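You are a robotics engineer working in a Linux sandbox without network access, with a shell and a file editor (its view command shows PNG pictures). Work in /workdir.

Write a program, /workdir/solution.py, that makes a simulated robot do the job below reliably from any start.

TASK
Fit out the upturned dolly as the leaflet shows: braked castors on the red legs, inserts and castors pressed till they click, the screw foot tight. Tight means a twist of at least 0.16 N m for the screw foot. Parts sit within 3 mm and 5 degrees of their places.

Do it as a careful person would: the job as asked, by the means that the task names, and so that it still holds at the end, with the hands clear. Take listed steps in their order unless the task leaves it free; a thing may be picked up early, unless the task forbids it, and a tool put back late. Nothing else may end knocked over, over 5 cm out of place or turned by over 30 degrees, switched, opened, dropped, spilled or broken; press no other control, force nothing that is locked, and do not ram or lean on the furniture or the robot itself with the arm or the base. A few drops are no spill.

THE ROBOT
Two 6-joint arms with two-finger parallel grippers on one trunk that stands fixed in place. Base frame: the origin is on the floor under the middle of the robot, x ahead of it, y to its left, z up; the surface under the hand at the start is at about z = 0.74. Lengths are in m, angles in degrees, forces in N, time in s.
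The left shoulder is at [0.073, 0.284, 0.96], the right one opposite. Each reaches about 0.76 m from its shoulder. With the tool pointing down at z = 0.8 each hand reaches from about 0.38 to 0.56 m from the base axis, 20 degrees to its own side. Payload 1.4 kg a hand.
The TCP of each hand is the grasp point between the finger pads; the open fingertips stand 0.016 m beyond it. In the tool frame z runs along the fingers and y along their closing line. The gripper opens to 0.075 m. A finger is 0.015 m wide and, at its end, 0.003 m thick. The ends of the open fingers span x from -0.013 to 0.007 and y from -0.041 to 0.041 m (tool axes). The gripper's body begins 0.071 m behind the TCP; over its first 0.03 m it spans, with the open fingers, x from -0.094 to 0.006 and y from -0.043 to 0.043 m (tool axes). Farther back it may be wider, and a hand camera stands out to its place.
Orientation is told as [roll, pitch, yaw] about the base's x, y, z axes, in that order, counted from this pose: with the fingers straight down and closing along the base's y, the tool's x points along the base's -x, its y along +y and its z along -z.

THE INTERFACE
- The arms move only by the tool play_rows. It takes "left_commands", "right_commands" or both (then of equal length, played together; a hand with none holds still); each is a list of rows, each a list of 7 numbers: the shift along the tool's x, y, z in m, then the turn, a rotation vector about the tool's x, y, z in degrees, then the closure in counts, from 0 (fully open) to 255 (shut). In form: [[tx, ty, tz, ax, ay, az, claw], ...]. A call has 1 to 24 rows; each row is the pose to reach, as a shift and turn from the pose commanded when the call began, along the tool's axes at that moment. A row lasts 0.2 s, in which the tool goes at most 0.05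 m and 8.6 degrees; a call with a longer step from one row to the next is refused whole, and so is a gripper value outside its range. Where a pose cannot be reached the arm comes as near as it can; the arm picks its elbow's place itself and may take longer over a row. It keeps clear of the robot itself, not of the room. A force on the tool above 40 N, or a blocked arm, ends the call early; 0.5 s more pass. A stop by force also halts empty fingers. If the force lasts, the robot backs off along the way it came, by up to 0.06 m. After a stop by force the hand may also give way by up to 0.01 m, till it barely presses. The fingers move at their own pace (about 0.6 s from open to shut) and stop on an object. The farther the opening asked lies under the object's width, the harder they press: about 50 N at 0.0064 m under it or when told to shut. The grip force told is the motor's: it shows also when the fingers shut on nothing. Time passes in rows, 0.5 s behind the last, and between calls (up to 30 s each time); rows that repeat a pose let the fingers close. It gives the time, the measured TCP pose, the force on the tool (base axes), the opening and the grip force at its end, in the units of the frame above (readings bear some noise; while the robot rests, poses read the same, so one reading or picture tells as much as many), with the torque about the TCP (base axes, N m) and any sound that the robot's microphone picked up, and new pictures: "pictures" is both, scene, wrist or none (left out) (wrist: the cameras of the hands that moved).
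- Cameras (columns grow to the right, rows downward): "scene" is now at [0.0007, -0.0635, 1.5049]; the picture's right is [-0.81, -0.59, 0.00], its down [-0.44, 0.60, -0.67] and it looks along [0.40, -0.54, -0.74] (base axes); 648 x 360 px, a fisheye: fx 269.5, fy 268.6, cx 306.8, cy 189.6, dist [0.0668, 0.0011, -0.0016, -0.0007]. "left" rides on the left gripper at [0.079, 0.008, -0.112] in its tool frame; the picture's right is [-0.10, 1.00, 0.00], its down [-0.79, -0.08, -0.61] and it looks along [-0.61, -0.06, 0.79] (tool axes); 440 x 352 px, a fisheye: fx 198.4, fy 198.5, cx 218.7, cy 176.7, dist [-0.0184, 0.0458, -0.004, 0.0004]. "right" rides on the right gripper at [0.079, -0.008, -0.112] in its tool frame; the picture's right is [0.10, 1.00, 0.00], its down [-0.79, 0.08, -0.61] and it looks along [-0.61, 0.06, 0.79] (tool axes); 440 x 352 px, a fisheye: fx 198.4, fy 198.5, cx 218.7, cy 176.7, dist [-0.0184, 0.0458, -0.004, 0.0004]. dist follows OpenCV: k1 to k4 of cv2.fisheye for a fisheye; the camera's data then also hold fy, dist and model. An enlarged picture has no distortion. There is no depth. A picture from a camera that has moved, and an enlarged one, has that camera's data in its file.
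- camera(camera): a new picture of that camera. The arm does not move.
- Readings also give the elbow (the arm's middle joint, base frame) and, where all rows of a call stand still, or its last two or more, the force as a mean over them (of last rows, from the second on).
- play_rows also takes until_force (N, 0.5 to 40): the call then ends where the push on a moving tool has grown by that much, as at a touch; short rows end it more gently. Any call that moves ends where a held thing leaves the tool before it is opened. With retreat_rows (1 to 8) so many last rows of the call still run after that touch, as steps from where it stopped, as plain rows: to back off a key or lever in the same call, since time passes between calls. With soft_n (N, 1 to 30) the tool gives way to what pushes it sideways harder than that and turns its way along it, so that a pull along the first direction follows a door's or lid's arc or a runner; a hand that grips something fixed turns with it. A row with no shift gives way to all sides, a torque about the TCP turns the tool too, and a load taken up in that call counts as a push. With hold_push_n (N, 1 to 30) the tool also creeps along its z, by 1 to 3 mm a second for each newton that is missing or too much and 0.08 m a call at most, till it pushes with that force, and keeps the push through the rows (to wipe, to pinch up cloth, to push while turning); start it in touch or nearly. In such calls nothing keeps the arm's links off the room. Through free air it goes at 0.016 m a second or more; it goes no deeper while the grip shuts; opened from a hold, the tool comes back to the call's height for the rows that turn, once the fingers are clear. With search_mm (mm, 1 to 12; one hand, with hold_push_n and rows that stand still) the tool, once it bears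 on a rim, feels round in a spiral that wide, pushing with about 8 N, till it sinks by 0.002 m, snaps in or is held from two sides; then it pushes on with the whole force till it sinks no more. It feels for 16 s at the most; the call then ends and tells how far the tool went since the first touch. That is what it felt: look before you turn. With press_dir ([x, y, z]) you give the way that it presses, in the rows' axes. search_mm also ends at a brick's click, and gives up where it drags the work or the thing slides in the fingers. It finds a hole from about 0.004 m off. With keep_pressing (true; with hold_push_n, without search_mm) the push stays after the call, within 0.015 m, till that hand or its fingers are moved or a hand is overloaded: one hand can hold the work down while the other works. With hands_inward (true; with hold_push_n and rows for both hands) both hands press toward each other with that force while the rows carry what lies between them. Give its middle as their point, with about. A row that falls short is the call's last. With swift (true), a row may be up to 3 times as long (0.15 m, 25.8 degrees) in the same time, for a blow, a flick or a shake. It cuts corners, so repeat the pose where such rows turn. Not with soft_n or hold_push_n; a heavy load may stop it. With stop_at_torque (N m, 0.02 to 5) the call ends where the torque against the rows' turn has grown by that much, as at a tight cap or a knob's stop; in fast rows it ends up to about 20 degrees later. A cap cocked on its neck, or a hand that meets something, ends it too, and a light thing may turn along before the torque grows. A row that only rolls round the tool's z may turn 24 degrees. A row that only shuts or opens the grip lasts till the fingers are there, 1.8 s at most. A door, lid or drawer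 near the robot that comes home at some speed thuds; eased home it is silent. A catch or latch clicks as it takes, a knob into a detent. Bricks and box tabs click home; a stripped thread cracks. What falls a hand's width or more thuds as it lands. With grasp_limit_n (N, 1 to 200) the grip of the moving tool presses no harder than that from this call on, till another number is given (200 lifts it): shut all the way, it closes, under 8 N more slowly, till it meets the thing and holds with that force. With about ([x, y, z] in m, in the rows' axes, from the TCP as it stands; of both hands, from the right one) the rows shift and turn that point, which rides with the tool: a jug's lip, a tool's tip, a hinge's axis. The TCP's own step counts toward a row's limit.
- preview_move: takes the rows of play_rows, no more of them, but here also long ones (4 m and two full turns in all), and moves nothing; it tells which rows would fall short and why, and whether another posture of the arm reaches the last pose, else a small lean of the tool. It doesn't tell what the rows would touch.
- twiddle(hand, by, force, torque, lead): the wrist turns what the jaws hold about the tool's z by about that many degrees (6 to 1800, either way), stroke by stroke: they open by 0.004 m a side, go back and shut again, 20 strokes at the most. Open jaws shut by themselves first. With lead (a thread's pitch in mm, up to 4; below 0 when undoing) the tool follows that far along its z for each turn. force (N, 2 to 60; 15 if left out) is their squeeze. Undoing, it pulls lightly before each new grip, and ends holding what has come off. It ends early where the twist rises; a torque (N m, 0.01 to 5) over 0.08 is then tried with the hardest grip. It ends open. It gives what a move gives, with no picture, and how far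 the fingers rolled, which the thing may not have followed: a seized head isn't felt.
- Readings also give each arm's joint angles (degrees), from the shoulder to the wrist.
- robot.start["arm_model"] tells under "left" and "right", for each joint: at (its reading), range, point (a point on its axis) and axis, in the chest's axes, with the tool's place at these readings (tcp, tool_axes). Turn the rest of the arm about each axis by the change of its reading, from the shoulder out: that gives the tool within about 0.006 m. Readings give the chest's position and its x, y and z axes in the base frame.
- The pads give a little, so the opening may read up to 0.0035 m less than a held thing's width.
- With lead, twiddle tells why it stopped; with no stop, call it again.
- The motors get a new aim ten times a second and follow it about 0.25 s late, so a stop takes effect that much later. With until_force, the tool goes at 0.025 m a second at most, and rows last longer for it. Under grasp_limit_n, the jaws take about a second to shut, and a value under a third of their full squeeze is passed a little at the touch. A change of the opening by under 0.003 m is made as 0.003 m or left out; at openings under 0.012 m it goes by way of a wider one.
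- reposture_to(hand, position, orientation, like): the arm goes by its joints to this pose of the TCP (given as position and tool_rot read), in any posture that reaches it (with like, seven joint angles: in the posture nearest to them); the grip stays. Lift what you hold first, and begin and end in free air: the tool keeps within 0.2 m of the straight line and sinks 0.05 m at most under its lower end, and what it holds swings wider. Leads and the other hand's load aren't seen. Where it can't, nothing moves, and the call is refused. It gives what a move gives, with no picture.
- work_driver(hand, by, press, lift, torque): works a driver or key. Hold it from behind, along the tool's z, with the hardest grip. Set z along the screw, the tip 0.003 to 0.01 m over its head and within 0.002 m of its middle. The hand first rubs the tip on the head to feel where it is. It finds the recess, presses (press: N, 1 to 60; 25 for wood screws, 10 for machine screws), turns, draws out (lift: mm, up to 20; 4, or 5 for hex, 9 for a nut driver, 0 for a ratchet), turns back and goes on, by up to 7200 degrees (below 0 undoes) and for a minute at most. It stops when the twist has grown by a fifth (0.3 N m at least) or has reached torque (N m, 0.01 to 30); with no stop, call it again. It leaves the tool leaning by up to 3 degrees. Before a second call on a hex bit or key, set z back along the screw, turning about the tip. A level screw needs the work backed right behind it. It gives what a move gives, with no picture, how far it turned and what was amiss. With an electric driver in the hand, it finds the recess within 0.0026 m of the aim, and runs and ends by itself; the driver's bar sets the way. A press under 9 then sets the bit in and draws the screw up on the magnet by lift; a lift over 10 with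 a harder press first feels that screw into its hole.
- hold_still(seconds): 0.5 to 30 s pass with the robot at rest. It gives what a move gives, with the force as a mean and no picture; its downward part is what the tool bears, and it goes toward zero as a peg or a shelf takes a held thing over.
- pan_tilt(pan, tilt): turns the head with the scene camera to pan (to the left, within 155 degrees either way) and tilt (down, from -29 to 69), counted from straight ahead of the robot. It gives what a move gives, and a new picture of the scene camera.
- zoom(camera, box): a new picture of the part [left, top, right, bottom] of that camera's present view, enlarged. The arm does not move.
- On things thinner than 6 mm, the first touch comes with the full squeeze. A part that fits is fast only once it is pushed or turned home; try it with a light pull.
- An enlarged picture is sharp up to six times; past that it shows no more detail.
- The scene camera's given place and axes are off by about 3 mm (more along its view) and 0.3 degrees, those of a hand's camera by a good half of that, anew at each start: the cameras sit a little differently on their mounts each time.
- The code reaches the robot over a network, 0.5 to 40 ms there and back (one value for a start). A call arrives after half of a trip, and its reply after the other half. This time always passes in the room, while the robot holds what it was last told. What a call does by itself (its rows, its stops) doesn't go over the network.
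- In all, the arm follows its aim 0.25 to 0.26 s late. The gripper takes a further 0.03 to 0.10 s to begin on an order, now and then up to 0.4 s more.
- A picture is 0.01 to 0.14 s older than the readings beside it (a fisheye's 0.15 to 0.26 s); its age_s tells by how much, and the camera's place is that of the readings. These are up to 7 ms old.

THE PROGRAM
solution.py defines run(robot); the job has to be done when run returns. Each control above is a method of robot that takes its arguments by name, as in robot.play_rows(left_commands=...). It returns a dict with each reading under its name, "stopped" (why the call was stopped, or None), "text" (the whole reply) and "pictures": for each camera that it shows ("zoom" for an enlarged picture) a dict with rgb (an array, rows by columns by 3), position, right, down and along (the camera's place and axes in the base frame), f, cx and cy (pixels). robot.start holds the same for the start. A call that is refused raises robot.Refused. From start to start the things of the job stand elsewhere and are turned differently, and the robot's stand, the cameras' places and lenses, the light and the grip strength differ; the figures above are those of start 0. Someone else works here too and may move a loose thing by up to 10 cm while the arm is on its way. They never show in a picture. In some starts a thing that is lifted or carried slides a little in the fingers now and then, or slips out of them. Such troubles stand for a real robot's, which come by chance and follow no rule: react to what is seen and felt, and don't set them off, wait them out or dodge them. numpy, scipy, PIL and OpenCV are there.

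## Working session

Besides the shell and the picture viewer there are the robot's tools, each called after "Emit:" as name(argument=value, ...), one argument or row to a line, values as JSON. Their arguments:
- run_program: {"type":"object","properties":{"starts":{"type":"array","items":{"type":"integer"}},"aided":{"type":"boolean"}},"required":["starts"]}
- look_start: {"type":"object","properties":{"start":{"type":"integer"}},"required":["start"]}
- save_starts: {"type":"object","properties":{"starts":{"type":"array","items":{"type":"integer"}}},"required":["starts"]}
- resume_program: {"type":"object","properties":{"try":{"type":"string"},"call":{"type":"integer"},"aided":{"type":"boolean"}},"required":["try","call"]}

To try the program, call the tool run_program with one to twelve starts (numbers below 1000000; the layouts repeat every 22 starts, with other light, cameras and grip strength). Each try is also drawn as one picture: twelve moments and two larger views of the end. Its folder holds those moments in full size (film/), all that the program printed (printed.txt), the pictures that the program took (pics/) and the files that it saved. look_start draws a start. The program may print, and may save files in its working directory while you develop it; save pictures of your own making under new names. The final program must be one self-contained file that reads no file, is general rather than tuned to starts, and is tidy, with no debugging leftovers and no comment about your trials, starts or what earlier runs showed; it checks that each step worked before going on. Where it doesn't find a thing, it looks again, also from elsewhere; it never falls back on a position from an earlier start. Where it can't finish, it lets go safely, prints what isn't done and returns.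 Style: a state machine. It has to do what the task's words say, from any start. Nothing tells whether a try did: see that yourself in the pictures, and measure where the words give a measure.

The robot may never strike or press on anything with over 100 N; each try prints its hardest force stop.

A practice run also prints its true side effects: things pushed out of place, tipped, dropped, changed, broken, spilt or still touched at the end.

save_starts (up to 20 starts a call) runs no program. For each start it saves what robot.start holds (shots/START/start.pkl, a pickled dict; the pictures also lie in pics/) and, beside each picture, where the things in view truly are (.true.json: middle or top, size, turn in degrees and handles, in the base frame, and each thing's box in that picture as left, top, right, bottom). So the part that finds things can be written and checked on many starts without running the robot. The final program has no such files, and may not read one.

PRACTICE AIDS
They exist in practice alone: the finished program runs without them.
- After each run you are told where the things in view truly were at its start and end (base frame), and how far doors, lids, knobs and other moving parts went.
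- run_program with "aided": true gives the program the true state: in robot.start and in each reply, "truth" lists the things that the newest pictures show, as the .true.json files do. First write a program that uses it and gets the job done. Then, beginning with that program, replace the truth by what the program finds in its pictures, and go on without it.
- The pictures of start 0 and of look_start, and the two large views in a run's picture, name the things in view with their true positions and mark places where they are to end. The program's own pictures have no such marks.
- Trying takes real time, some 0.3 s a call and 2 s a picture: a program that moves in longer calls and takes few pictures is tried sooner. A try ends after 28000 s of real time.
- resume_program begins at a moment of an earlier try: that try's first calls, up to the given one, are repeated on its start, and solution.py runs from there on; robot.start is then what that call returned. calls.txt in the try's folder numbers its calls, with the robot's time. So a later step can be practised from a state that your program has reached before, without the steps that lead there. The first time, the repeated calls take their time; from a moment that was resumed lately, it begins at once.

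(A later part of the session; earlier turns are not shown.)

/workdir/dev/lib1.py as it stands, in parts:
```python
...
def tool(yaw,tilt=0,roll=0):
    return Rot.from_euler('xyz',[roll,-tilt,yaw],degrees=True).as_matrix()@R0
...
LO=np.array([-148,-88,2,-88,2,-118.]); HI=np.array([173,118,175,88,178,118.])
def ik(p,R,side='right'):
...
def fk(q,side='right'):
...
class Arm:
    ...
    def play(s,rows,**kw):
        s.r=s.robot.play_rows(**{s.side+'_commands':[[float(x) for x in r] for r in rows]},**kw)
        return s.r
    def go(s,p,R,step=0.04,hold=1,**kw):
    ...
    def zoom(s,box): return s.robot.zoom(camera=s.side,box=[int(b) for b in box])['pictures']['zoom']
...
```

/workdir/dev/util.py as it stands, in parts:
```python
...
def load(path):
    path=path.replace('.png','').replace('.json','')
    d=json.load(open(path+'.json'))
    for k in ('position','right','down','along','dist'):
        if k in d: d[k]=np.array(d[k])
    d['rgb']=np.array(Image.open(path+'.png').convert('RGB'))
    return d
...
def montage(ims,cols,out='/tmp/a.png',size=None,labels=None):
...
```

Emit:
run_program(
  starts=[1],
)

```text
start 1: the program ran to its end; ended at 30 s after 28 calls; force stops 0; side effects: none; picture: runs/005_start1/film.png
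truly, at the start (base frame, m): end buffer middle [0.246, -0.753, 0.752], turned -110.0 degrees; bumper ring middle [0.236, -0.017, 0.748], turned -85.0 degrees; end buffer middle [0.301, -0.751, 0.752], turned 83.0 degrees; bumper ring middle [0.317, 0.023, 0.748], turned -83.0 degrees; end buffer middle [0.469, -0.767, 0.752], turned -92.0 degrees; bumper ring middle [0.424, 0.024, 0.748], turned -108.0 degrees; end buffer middle [0.475, -0.719, 0.752], turned 83.0 degrees; bumper ring middle [0.538, -0.011, 0.748], turned -83.0 degrees; leg insert middle [0.216, -0.692, 0.756], turned -112.0 degrees; plain castor middle [0.296, -0.13, 0.792], turned -87.0 degrees; leg insert middle [0.294, -0.626, 0.756], turned -125.0 degrees; plain castor middle [0.482, -0.122, 0.792], turned -87.0 degrees; leg insert middle [0.477, -0.652, 0.756], turned -99.0 degrees; braked castor middle [0.359, -0.131, 0.792], turned -87.0 degrees; leg insert middle [0.378, -0.71, 0.756], turned -59.0 degrees; braked castor middle [0.544, -0.122, 0.792], turned -87.0 degrees
truly, at the end (base frame, m): end buffer middle [0.246, -0.753, 0.752], turned -110.0 degrees; bumper ring middle [0.236, -0.017, 0.748], turned -85.0 degrees; end buffer middle [0.301, -0.751, 0.752], turned 83.0 degrees; bumper ring middle [0.317, 0.023, 0.748], turned -83.0 degrees; end buffer middle [0.469, -0.767, 0.752], turned -92.0 degrees; bumper ring middle [0.424, 0.024, 0.748], turned -108.0 degrees; end buffer middle [0.475, -0.719, 0.752], turned 83.0 degrees; bumper ring middle [0.538, -0.011, 0.748], turned -83.0 degrees; leg insert middle [0.216, -0.692, 0.756], turned -112.0 degrees; plain castor middle [0.296, -0.13, 0.792], turned -87.0 degrees; plain castor middle [0.482, -0.122, 0.792], turned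 -87.0 degrees; leg insert middle [0.477, -0.652, 0.756], turned -99.0 degrees; braked castor middle [0.359, -0.131, 0.792], turned -87.0 degrees; braked castor middle [0.544, -0.122, 0.792], turned -87.0 degrees; screw foot middle [0.42, -0.114, 0.795], turned -177.0 degrees; leaflet middle [0.653, -0.456, 0.873], turned -98.0 degrees
0.42  0.18  0.04] q [-36.3, 18.5, 0.0, 119.9, 41.9, 89.8, -95.9] [-36.3  18.5 119.9  41.9  90.2 -95.8] F [1.6, -1.7, -0.2] None t 6.0
go [ 0.39 -0.39  0.84] err [-2.5  1.4  2. ] [0.1 0.1 0. ] dq [ 0.08 -0.64  0.41  0.35  0.06  0.08] q [-14.6, 21.9, 0.0, 109.9, 38.6, 87.5, -14.3] [-14.6  21.9 109.8  38.7  92.6 -14.4] F [-1.3, 0.5, -0.1] None t 8.5
go [ 0.29 -0.27  0.83] err [-0.2 -1.   1.3] [-0.1 -0.  -0. ] dq [-0.17 -0.28 -0.08  0.32 -0.09 -0.17] q [-2.8, 5.0, 0.0, 135.6, 39.3, 90.1, 67.1] [ -2.8   5.  135.6  39.3  89.9  67.2] F [1.1, -0.3, 0.7] None t 11.2
go [ 0.27 -0.2   0.9 ] err [-0.3 -0.3 -0.1] [ 0.1  0.1 -0.2] dq [-0.14 -0.03  0.08  0.01  0.13  0.06] q [21.3, 3.2, 0.0, 119.9, 57.0, 89.8, 21.5] [ 21.3   3.2 119.9  57.   90.1  21.5] F [-3.2, -0.4, -0.3] None t 13.8
go [ 0.31 -0.12  0.87] err [3.2 2.3 1.5] [ 0.2 -0.2  0.2] dq [-0.07  0.43 -0.78  0.01  0.1  -0.25] q [39.2, 3.5, 0.0, 126.9, 29.4, 105.4, 36.3] [ 39.3   3.5 127.   29.4  74.6  36.4] F [3.3, 2.0, 0.6] None t 15.5
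go [ 0.43 -0.12  0.87] err [-1.7  2.1  1.3] [-0.1 -0.2  0.1] dq [ 0.43 -0.34  0.24 -0.01 -0.23  0.31] q [25.5, 33.9, 0.0, 84.4, 52.5, 94.5, 25.0] [25.5 34.  84.3 52.5 85.6 25.1] F [-1.3, -0.7, -0.3] None t 17.0
go [ 0.39 -0.1   0.87] err [-0.3 -1.9 -1.1] [-0.3  0.1 -0.1] dq [-0.13  0.03  0.18  0.04 -0.2  -0.11] q [29.1, 24.2, 0.0, 99.8, 46.1, 72.8, -59.4] [ 29.1  24.2  99.8  46.1 107.2 -59.4] F [0.4, -0.4, 0.0] None t 20.4
go [0.33 0.   0.87] err [-1.3 -1.7  0.3] [ 0.2 -0.1 -0.1] dq [-0.07 -0.67  0.98 -0.51  0.1   0.03] q [48.0, 31.9, 0.0, 87.8, 50.0, 89.5, -1.9] [48.  32.  87.8 50.1 90.4 -1.9] F [-1.9, -1.0, -0.6] None t 22.3
go [0.32 0.03 0.8 ] err [-1.6  0.9 -1.5] [ 0.2  0.1 -0.1] dq [ 0.16  0.    0.37 -0.48  0.15  0.26] q [51.8, 41.8, 0.0, 88.9, 39.2, 90.1, 1.9] [51.9 41.8 88.8 39.3 89.9  1.9] F [-0.7, -1.2, 0.3] None t 23.6
go [0.33 0.   0.92] err [-1.4 -0.8 -3.3] [-0.4  0.1 -0.1] dq [ 0.15  0.11  0.58 -0.3  -0.25  0.25] q [48.2, 30.6, 0.0, 79.1, 60.7, 89.9, -1.7] [48.2 30.6 79.1 60.7 90.1 -1.6] F [-1.7, -1.2, -1.9] None t 25.1
go [ 0.4  -0.4   0.92] err [-1.7  0.7 -0.4] [-0.3  0.1 -0.2] dq [ 0.17 -0.36  0.59 -0.22 -0.36  0.27] q [-15.6, 19.1, 0.0, 95.1, 56.2, 87.6, -15.3] [-15.6  19.   95.2  56.2  92.3 -15.3] F [3.9, -0.6, 0.3] None t 28.1
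go [ 0.53 -0.55  0.88] err [ 1.   0.2 -1.3] [-0.1  0.   0.2] dq [ 0.09  0.24 -0.14 -0.12 -0.05 -0.09] q [-29.0, 50.1, 0.0, 56.8, 49.3, 82.1, -17.5] [-29.   50.1  56.8  49.3  97.9 -17.5] F [-2.2, 2.0, -0.2] None t 30.2
real 40.14164090156555
```

```bash
cd /workdir/dev; head -8 ../runs/005_start1/printed.txt | cut -c1-200; python3 - <<'EOF'
from util import *
import glob
f=sorted(glob.glob('/workdir/runs/005_start1/pics/*zoom.png'))
montage(f,4,labels=[x[-12:] for x in f])
EOF
```

```text
UNREACHABLE [0.3, -0.72, 0.9] None
UNREACHABLE [0.31, -0.75, 0.8] None
UNREACHABLE [0.3, -0.76, 0.8] None
go [ 0.31 -0.63  0.81] err [-0.9  0.7  2.5] [-0.1  0.   0.1] dq [-0.01 -0.51  0.22  0.25 -0.06 -0.1 ] q [-52.9, 35.5, 0.0, 96.2, 35.6, 82.0, -32.1] [-52.9  35.5  96.3  35.6  98.  -32.1] F [0.8, 0.0, 0
go [ 0.31 -0.58  0.87] err [-1.7  0.7 -2.8] [ 0.4  0.2 -0.1] dq [-0.16  0.27  0.26 -0.05  0.16 -0.06] q [-42.0, 29.2, 0.0, 93.7, 57.5, 89.9, -71.9] [-42.   29.2  93.7  57.5  90.2 -71.9] F [-1.6, 1.1, 
go [ 0.29 -0.52  0.83] err [-1.8 -1.2 -3.2] [ 0.3  0.1 -0.5] dq [-0.46  0.49  0.15 -0.42  0.18  0.04] q [-36.3, 18.5, 0.0, 119.9, 41.9, 89.8, -95.9] [-36.3  18.5 119.9  41.9  90.2 -95.8] F [1.6, -1.7,
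go [ 0.39 -0.39  0.84] err [-2.5  1.4  2. ] [0.1 0.1 0. ] dq [ 0.08 -0.64  0.41  0.35  0.06  0.08] q [-14.6, 21.9, 0.0, 109.9, 38.6, 87.5, -14.3] [-14.6  21.9 109.8  38.7  92.6 -14.4] F [-1.3, 0.5, -0
go [ 0.29 -0.27  0.83] err [-0.2 -1.   1.3] [-0.1 -0.  -0. ] dq [-0.17 -0.28 -0.08  0.32 -0.09 -0.17] q [-2.8, 5.0, 0.0, 135.6, 39.3, 90.1, 67.1] [ -2.8   5.  135.6  39.3  89.9  67.2] F [1.1, -0.3, 0.
```

View /tmp/a.png

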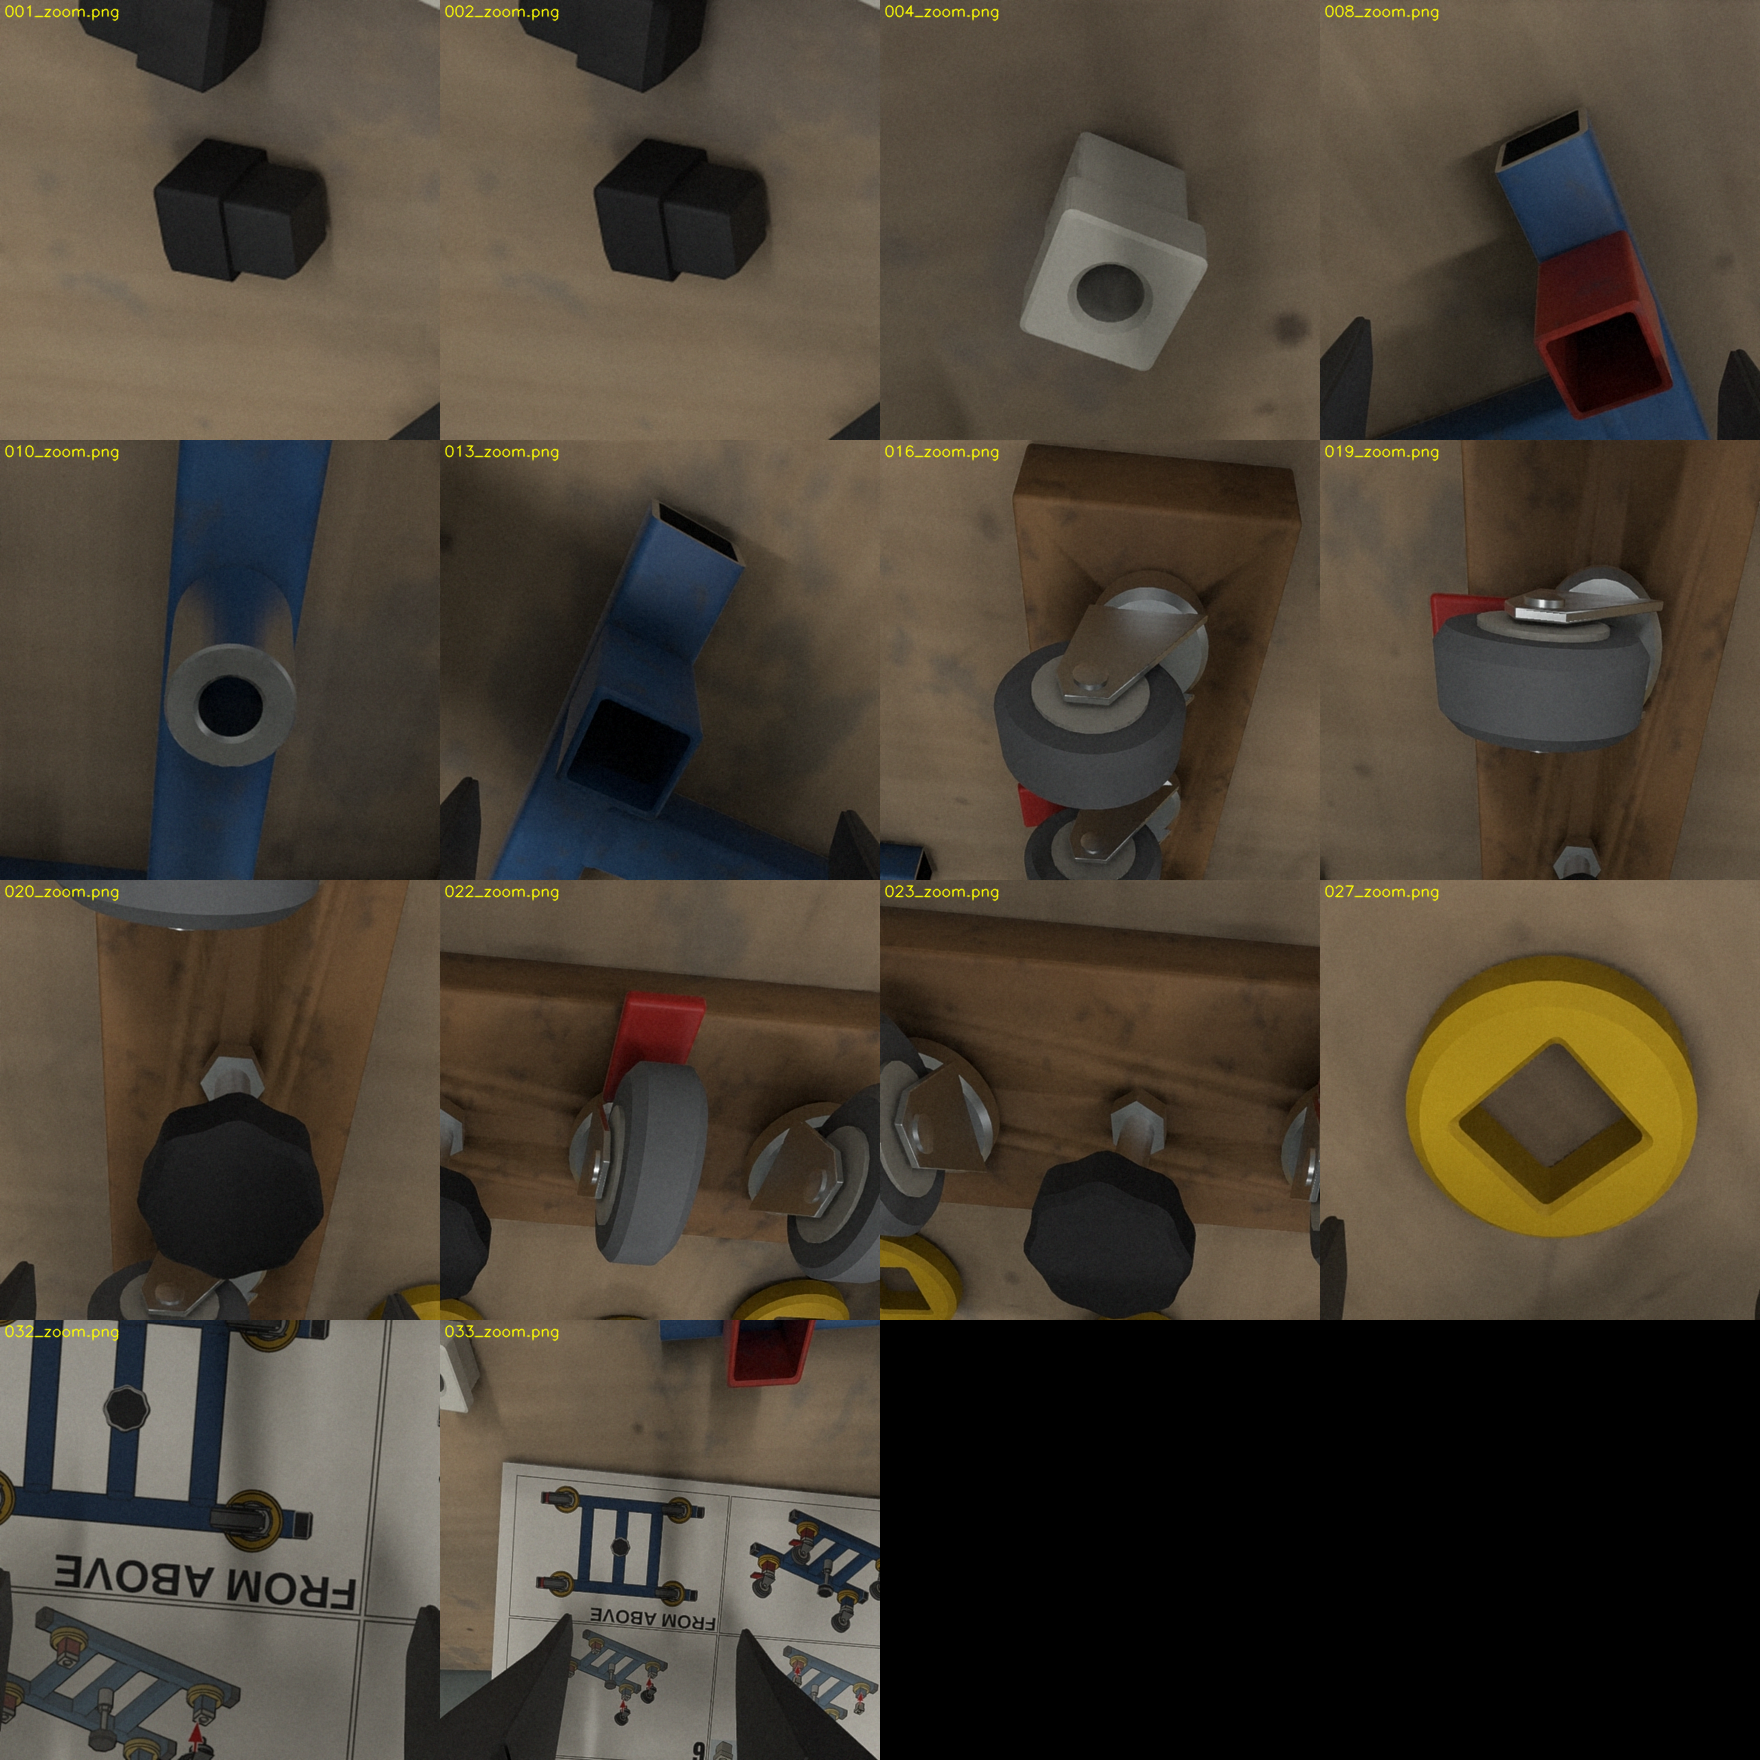

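```bash
cd /workdir/dev; python3 - <<'EOF'
from util import *
d='/workdir/runs/005_start1/pics/'
a=load(d+'008_zoom')['rgb'][90:430,150:400]
g=lambda x:(255*(x/255.)**0.6).astype(np.uint8)
b=load(d+'007_right')['rgb'][60:200,150:253]
c=load(d+'001_zoom')['rgb'][100:304,130:340]
ims=[cv2.resize(g(a),None,fx=2.5,fy=2.5,interpolation=cv2.INTER_NEAREST),cv2.resize(g(b),None,fx=6,fy=6,interpolation=cv2.INTER_NEAREST),cv2.resize(g(c),None,fx=3,fy=3,interpolation=cv2.INTER_NEAREST)]
montage(ims,3)
print(open(d+'008_zoom.json').read(), open(d+'007_right.json').read())
EOF
```

```text
Traceback (most recent call last):
  File "<stdin>", line 5, in <module>
  File "/workdir/dev/util.py", line 7, in load
    d=json.load(open(path+'.json'))
                ~~~~^^^^^^^^^^^^^^
FileNotFoundError: [Errno 2] No such file or directory: '/workdir/runs/005_start1/pics/007_right.json'
```

View /tmp/a.png

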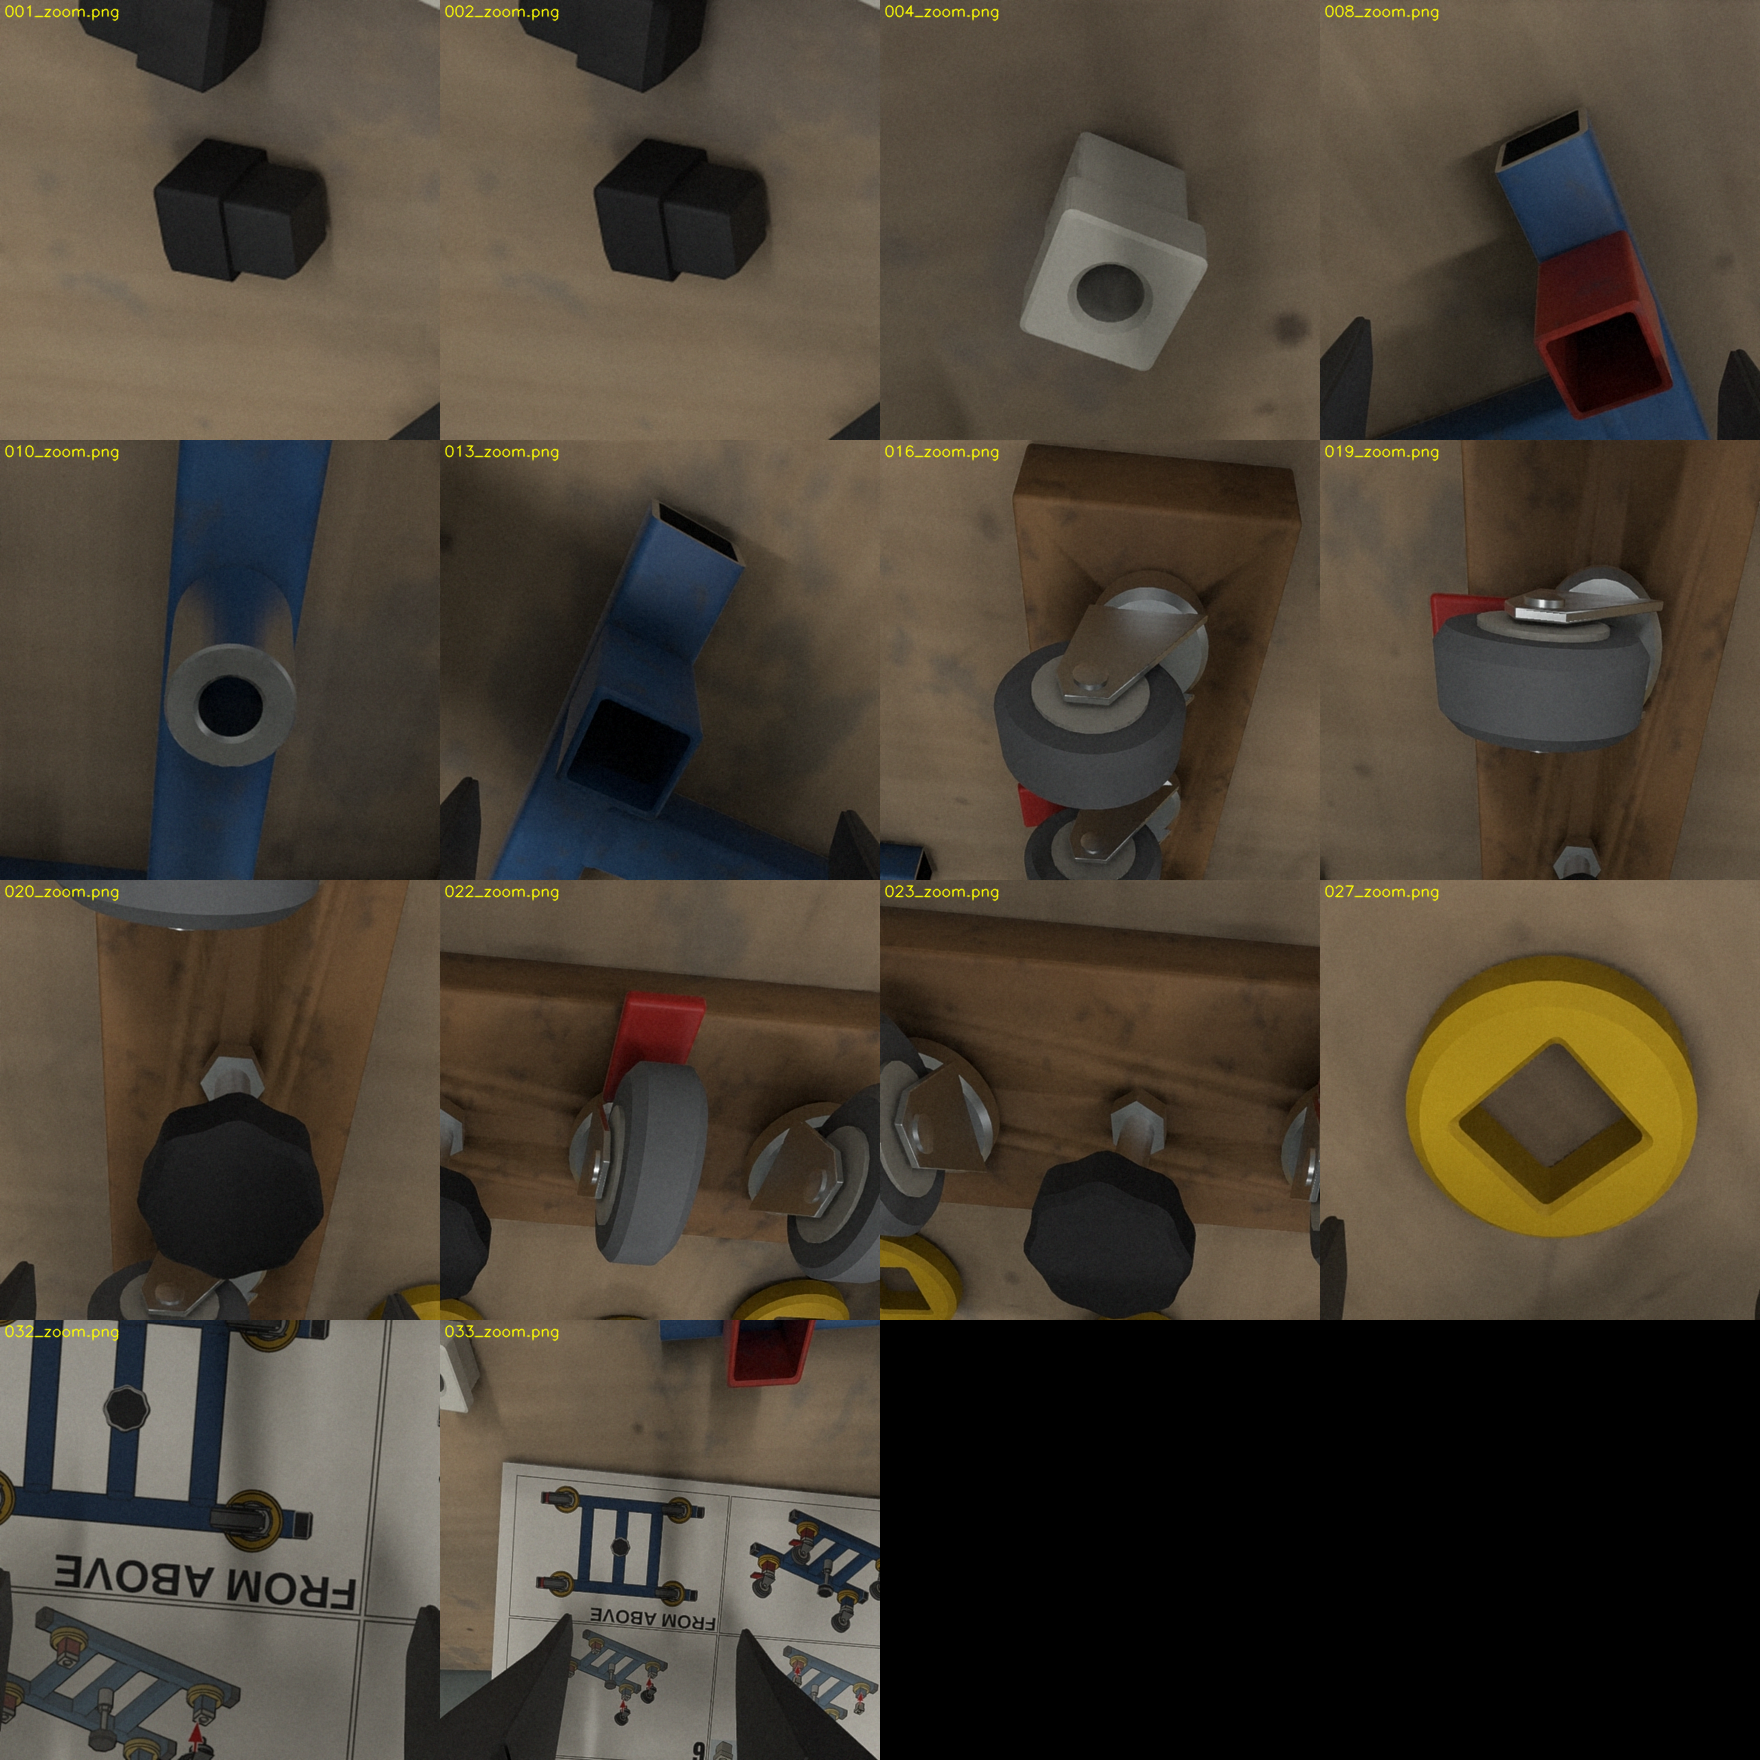

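```bash
cd /workdir/dev; ls ../runs/005_start1/pics | grep png | tr '\n' ' '; rm /tmp/a.png; python3 - <<'EOF'
from util import *
d='/workdir/runs/005_start1/pics/'
a=load(d+'008_zoom')['rgb'][90:430,150:400]
g=lambda x:(255*(x/255.)**0.6).astype(np.uint8)
b=load(d+'006_right')['rgb'][60:200,150:253]
ims=[cv2.resize(g(a),None,fx=2.2,fy=2.2,interpolation=cv2.INTER_NEAREST),cv2.resize(g(b),None,fx=5.3,fy=5.3,interpolation=cv2.INTER_NEAREST)]
montage(ims,2)
print(open(d+'008_zoom.json').read(), open(d+'006_right.json').read())
EOF
```

```text
000_left.png 000_right.png 000_scene.png 001_zoom.png 002_zoom.png 003_right.png 004_zoom.png 006_right.png 008_zoom.png 009_right.png 010_zoom.png 011_right.png 013_zoom.png 015_right.png 016_zoom.png 017_right.png 019_zoom.png 020_zoom.png 021_right.png 022_zoom.png 023_zoom.png 026_right.png 027_zoom.png 031_right.png 032_zoom.png 033_zoom.png {"position": [0.2551, -0.5945, 0.939], "right": [-0.907, 0.4213, 0.001], "down": [0.3327, 0.7147, 0.6153], "along": [0.2585, 0.5584, -0.7883], "f": 698.3, "cx": 229.1, "cy": 435.0, "age_s": 0.168} {"position": [0.2551, -0.5945, 0.939], "right": [-0.907, 0.4213, 0.001], "down": [0.3327, 0.7147, 0.6153], "along": [0.2585, 0.5584, -0.7883], "f": 198.4, "cx": 218.7, "cy": 176.7, "fy": 198.5, "dist": [-0.0184, 0.0458, -0.004, 0.0004], "model": "fisheye", "age_s": 0.158}
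```

View /tmp/a.png

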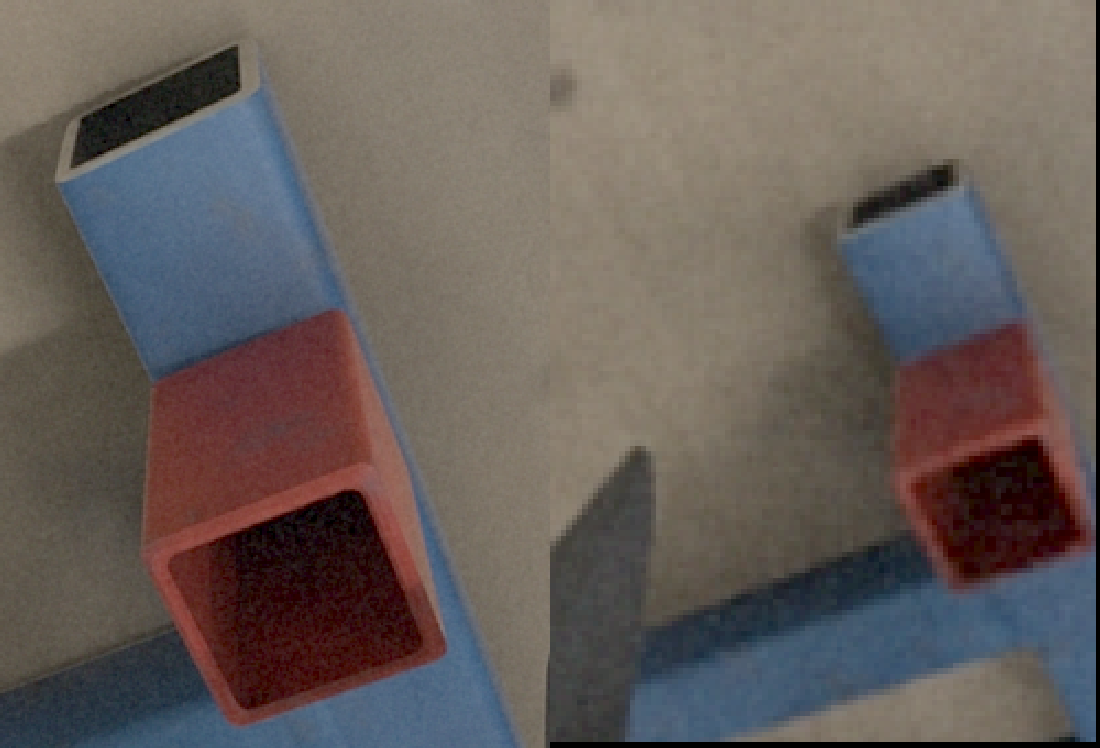

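```bash
cd /workdir/dev; cat > t3.py <<'EOF'
def run(robot):
    A=Arm(robot,'right')
    t0=time.time()
    rng=np.random.default_rng(1)
    data=[]
    A.go([0.2,-0.5,0.95],tool(-30))
    poses=[]
    while len(poses)<30:
        p=np.array([rng.uniform(.24,.56),rng.uniform(-.66,-.1),rng.uniform(.875,.93)])
        az=np.degrees(np.arctan2(p[1]+.3,p[0]-.06))
        R=tool(az+rng.uniform(-105,105),rng.uniform(-8,25),rng.uniform(-8,8))
        q=ik(p,R)
        if q is None or (q<LO+6).any() or (q>HI-6).any() or q[2]<35: continue
        c=p+R@[0.079,-0.008,-0.112]; d=R@[-0.35,0.03,0.93]; g=c+d*(0.76-c[2])/d[2]
        if abs(g[0]-.37)>.10 or abs(g[1]+.39)>.17: continue
        poses.append((q,p,R))
    cur=ik(A.cp,A.cR); order=[]
    while poses:
        k=int(np.argmin([np.abs((x[0]-cur)*[1,1,1,1,1,.3]).sum() for x in poses])); order.append(poses.pop(k)); cur=order[-1][0]
    def jgo(q1,**kw):
        q0=ik(A.cp,A.cR); n=int(np.ceil(np.abs((q1-q0)*[1.6,1.6,1.6,1,1,1]).max()/5))+1
        path=[fk(q0+(q1-q0)*k/n) for k in range(1,n+1)]
        while path:
            part,path=path[:22],path[22:]
            rows=[list(A.cR.T@(p-A.cp))+list(Rot.from_matrix(A.cR.T@R).as_rotvec(degrees=True))+[0] for p,R in part]
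            r=A.play(rows+[rows[-1]]*2,**({} if path else kw)); A.cp,A.cR=part[-1]
        return r
    for i,(q,p,R) in enumerate(order):
        for rep in range(2 if i%5==0 else 1):
            if i%5==0: jgo(q+np.array([2,-2,-2,2,3,3])*(1 if rep else -1)*np.array([1,1,-1,1,1,1]))
            r=jgo(q,pictures='wrist')
            z=A.zoom([110,10,330,200])
            data.append(dict(q=q,r={k:v for k,v in r.items() if k not in('pictures','text')},pics=[r['pictures']['right'],z]))
    jgo(ik([0.16,-0.55,0.96],tool(0)))
    jgo(np.array([-110,0,100,70,90,0.]))
    sc=[]
    for pan,tilt in ((-42,58),(-30,50)):
        r=robot.pan_tilt(pan=pan,tilt=tilt); P=r['pictures']['scene']
        pics=[P]
        v=np.array([P['right'],P['down'],P['along']])@(np.array([.37,-.39,.76])-P['position']); u=np.array([P['cx'],P['cy']])+P['f']*v[:2]/v[2]
        pics.append(robot.zoom(camera='scene',box=[int(x) for x in (u[0]-70,u[1]-70,u[0]+70,u[1]+70)])['pictures']['zoom'])
        sc.append(pics)
    pickle.dump(dict(data=data,scene=sc,start=robot.start),open('cal.pkl','wb'))
    print('real',time.time()-t0)
EOF
cat lib1.py t3.py > ../solution.py
```

```text
(no output)
```

Emit:
run_program(
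  starts=[1,3,8],
)

```text
start 1: the program ran to its end; ended at 125 s after 91 calls; force stops 0; side effects: none; picture: runs/006_start1/film.png
truly, at the start (base frame, m): end buffer middle [0.246, -0.753, 0.752], turned -110.0 degrees; bumper ring middle [0.236, -0.017, 0.748], turned -85.0 degrees; end buffer middle [0.301, -0.751, 0.752], turned 83.0 degrees; bumper ring middle [0.317, 0.023, 0.748], turned -83.0 degrees; end buffer middle [0.469, -0.767, 0.752], turned -92.0 degrees; bumper ring middle [0.424, 0.024, 0.748], turned -108.0 degrees; end buffer middle [0.475, -0.719, 0.752], turned 83.0 degrees; bumper ring middle [0.538, -0.011, 0.748], turned -83.0 degrees; leg insert middle [0.216, -0.692, 0.756], turned -112.0 degrees; plain castor middle [0.296, -0.13, 0.792], turned -87.0 degrees; leg insert middle [0.294, -0.626, 0.756], turned -125.0 degrees; plain castor middle [0.482, -0.122, 0.792], turned -87.0 degrees; leg insert middle [0.477, -0.652, 0.756], turned -99.0 degrees; braked castor middle [0.359, -0.131, 0.792], turned -87.0 degrees; leg insert middle [0.378, -0.71, 0.756], turned -59.0 degrees; braked castor middle [0.544, -0.122, 0.792], turned -87.0 degrees
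truly, at the end (base frame, m): end buffer middle [0.246, -0.753, 0.752], turned -110.0 degrees; bumper ring middle [0.236, -0.017, 0.748], turned -85.0 degrees; end buffer middle [0.301, -0.751, 0.752], turned 83.0 degrees; bumper ring middle [0.317, 0.023, 0.748], turned -83.0 degrees; end buffer middle [0.469, -0.767, 0.752], turned -92.0 degrees; bumper ring middle [0.424, 0.024, 0.748], turned -108.0 degrees; end buffer middle [0.475, -0.719, 0.752], turned 83.0 degrees; bumper ring middle [0.538, -0.011, 0.748], turned -83.0 degrees; leg insert middle [0.216, -0.692, 0.756], turned -112.0 degrees; plain castor middle [0.296, -0.13, 0.792], turned -87.0 degrees; leg insert middle [0.294, -0.626, 0.756], turned -125.0 degrees; plain castor middle [0.482, -0.122, 0.792], turned -87.0 degrees; leg insert middle [0.477, -0.652, 0.756], turned -99.0 degrees; braked castor middle [0.359, -0.131, 0.792], turned -87.0 degrees; leg insert middle [0.378, -0.71, 0.756], turned -59.0 degrees; braked castor middle [0.544, -0.122, 0.792], turned -87.0 degrees
go [ 0.2  -0.5   0.95] err [-0.7 -0.8  1. ] [-0.2  0.  -0.1] dq [-0.14 -0.13 -0.1   0.07 -0.15 -0.04] q [-51.5, 3.0, 0.0, 108.1, 68.8, 90.1, -21.4] [-51.4   3.  108.1  68.7  89.8 -21.3] F [0.8, -1.4, 1.1] None t 1.5
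real 165.14647912979126

start 3: the program ran to its end; ended at 125 s after 91 calls; force stops 0; side effects: none; picture: runs/006_start3/film.png
truly, at the start (base frame, m): end buffer middle [0.228, -0.708, 0.752], turned -70.0 degrees; bumper ring middle [0.249, 0.014, 0.748], turned -92.0 degrees; end buffer middle [0.343, -0.787, 0.752], turned 73.0 degrees; bumper ring middle [0.333, 0.02, 0.748], turned -81.0 degrees; end buffer middle [0.345, -0.717, 0.752], turned -112.0 degrees; bumper ring middle [0.429, 0.012, 0.748], turned -92.0 degrees; end buffer middle [0.445, -0.73, 0.752], turned 116.0 degrees; bumper ring middle [0.582, -0.11, 0.748], turned -111.0 degrees; leg insert middle [0.291, -0.611, 0.756], turned -120.0 degrees; plain castor middle [0.242, -0.144, 0.792], turned -85.0 degrees; leg insert middle [0.221, -0.634, 0.756], turned -70.0 degrees; plain castor middle [0.427, -0.128, 0.792], turned -85.0 degrees; leg insert middle [0.354, -0.653, 0.756], turned -111.0 degrees; braked castor middle [0.304, -0.142, 0.792], turned -85.0 degrees; leg insert middle [0.483, -0.656, 0.756], turned -80.0 degrees; braked castor middle [0.489, -0.126, 0.792], turned -85.0 degrees
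truly, at the end (base frame, m): end buffer middle [0.228, -0.708, 0.752], turned -70.0 degrees; bumper ring middle [0.249, 0.014, 0.748], turned -92.0 degrees; end buffer middle [0.343, -0.787, 0.752], turned 73.0 degrees; bumper ring middle [0.333, 0.02, 0.748], turned -81.0 degrees; end buffer middle [0.345, -0.717, 0.752], turned -112.0 degrees; bumper ring middle [0.429, 0.012, 0.748], turned -92.0 degrees; end buffer middle [0.445, -0.73, 0.752], turned 116.0 degrees; bumper ring middle [0.582, -0.11, 0.748], turned -111.0 degrees; leg insert middle [0.291, -0.611, 0.756], turned -120.0 degrees; plain castor middle [0.242, -0.144, 0.792], turned -85.0 degrees; leg insert middle [0.221, -0.634, 0.756], turned -70.0 degrees; plain castor middle [0.427, -0.128, 0.792], turned -85.0 degrees; leg insert middle [0.354, -0.653, 0.756], turned -111.0 degrees; braked castor middle [0.304, -0.142, 0.792], turned -85.0 degrees; leg insert middle [0.483, -0.656, 0.756], turned -80.0 degrees; braked castor middle [0.489, -0.126, 0.792], turned -85.0 degrees
go [ 0.2  -0.5   0.95] err [ 0.8  0.2 -0.1] [-0.2 -0.1 -0. ] dq [ 0.16 -0.13  0.12 -0.22 -0.02  0.16] q [-51.1, 3.0, 0.0, 108.3, 68.4, 90.0, -21.1] [-51.1   3.  108.3  68.4  90.  -21.1] F [-0.5, 0.3, 0.9] None t 1.5
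real 166.80970096588135

start 8: the program ran to its end; ended at 125 s after 91 calls; force stops 0; side effects: none; picture: runs/006_start8/film.png
truly, at the start (base frame, m): end buffer middle [0.241, -0.734, 0.752], turned -64.0 degrees; bumper ring middle [0.243, -0.022, 0.748], turned -100.0 degrees; end buffer middle [0.304, -0.719, 0.752], turned 110.0 degrees; bumper ring middle [0.332, 0.013, 0.748], turned -90.0 degrees; end buffer middle [0.319, -0.774, 0.752], turned -79.0 degrees; bumper ring middle [0.405, 0.027, 0.748], turned -92.0 degrees; end buffer middle [0.41, -0.718, 0.752], turned 90.0 degrees; bumper ring middle [0.513, -0.029, 0.748], turned -100.0 degrees; leg insert middle [0.272, -0.579, 0.756], turned -92.0 degrees; plain castor middle [0.251, -0.13, 0.792], turned -90.0 degrees; leg insert middle [0.313, -0.638, 0.756], turned -84.0 degrees; plain castor middle [0.437, -0.13, 0.792], turned -90.0 degrees; leg insert middle [0.407, -0.611, 0.756], turned -74.0 degrees; braked castor middle [0.313, -0.133, 0.792], turned -90.0 degrees; leg insert middle [0.408, -0.656, 0.756], turned -90.0 degrees; braked castor middle [0.499, -0.134, 0.792], turned -90.0 degrees
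truly, at the end (base frame, m): end buffer middle [0.241, -0.734, 0.752], turned -64.0 degrees; bumper ring middle [0.243, -0.022, 0.748], turned -100.0 degrees; end buffer middle [0.304, -0.719, 0.752], turned 110.0 degrees; bumper ring middle [0.332, 0.013, 0.748], turned -90.0 degrees; end buffer middle [0.319, -0.774, 0.752], turned -79.0 degrees; bumper ring middle [0.405, 0.027, 0.748], turned -92.0 degrees; end buffer middle [0.41, -0.718, 0.752], turned 90.0 degrees; bumper ring middle [0.513, -0.029, 0.748], turned -100.0 degrees; leg insert middle [0.272, -0.579, 0.756], turned -92.0 degrees; plain castor middle [0.251, -0.13, 0.792], turned -90.0 degrees; leg insert middle [0.313, -0.638, 0.756], turned -84.0 degrees; plain castor middle [0.437, -0.13, 0.792], turned -90.0 degrees; leg insert middle [0.407, -0.611, 0.756], turned -74.0 degrees; braked castor middle [0.313, -0.133, 0.792], turned -90.0 degrees; leg insert middle [0.408, -0.656, 0.756], turned -90.0 degrees; braked castor middle [0.499, -0.134, 0.792], turned -90.0 degrees
go [ 0.2  -0.5   0.95] err [-0.8 -0.6 -1.7] [-0.1 -0.  -0.1] dq [-0.18 -0.07  0.45 -0.51 -0.06 -0.08] q [-51.5, 3.1, 0.0, 108.6, 68.1, 90.0, -21.4] [-51.4   3.1 108.6  68.1  89.9 -21.3] F [0.6, -0.2, 0.2] None t 1.5
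real 161.16138124465942
```

```bash
ls /workdir/runs
```

```text
002_start1
003_start1
004_start1
005_start1
006_start1
006_start3
006_start8
```

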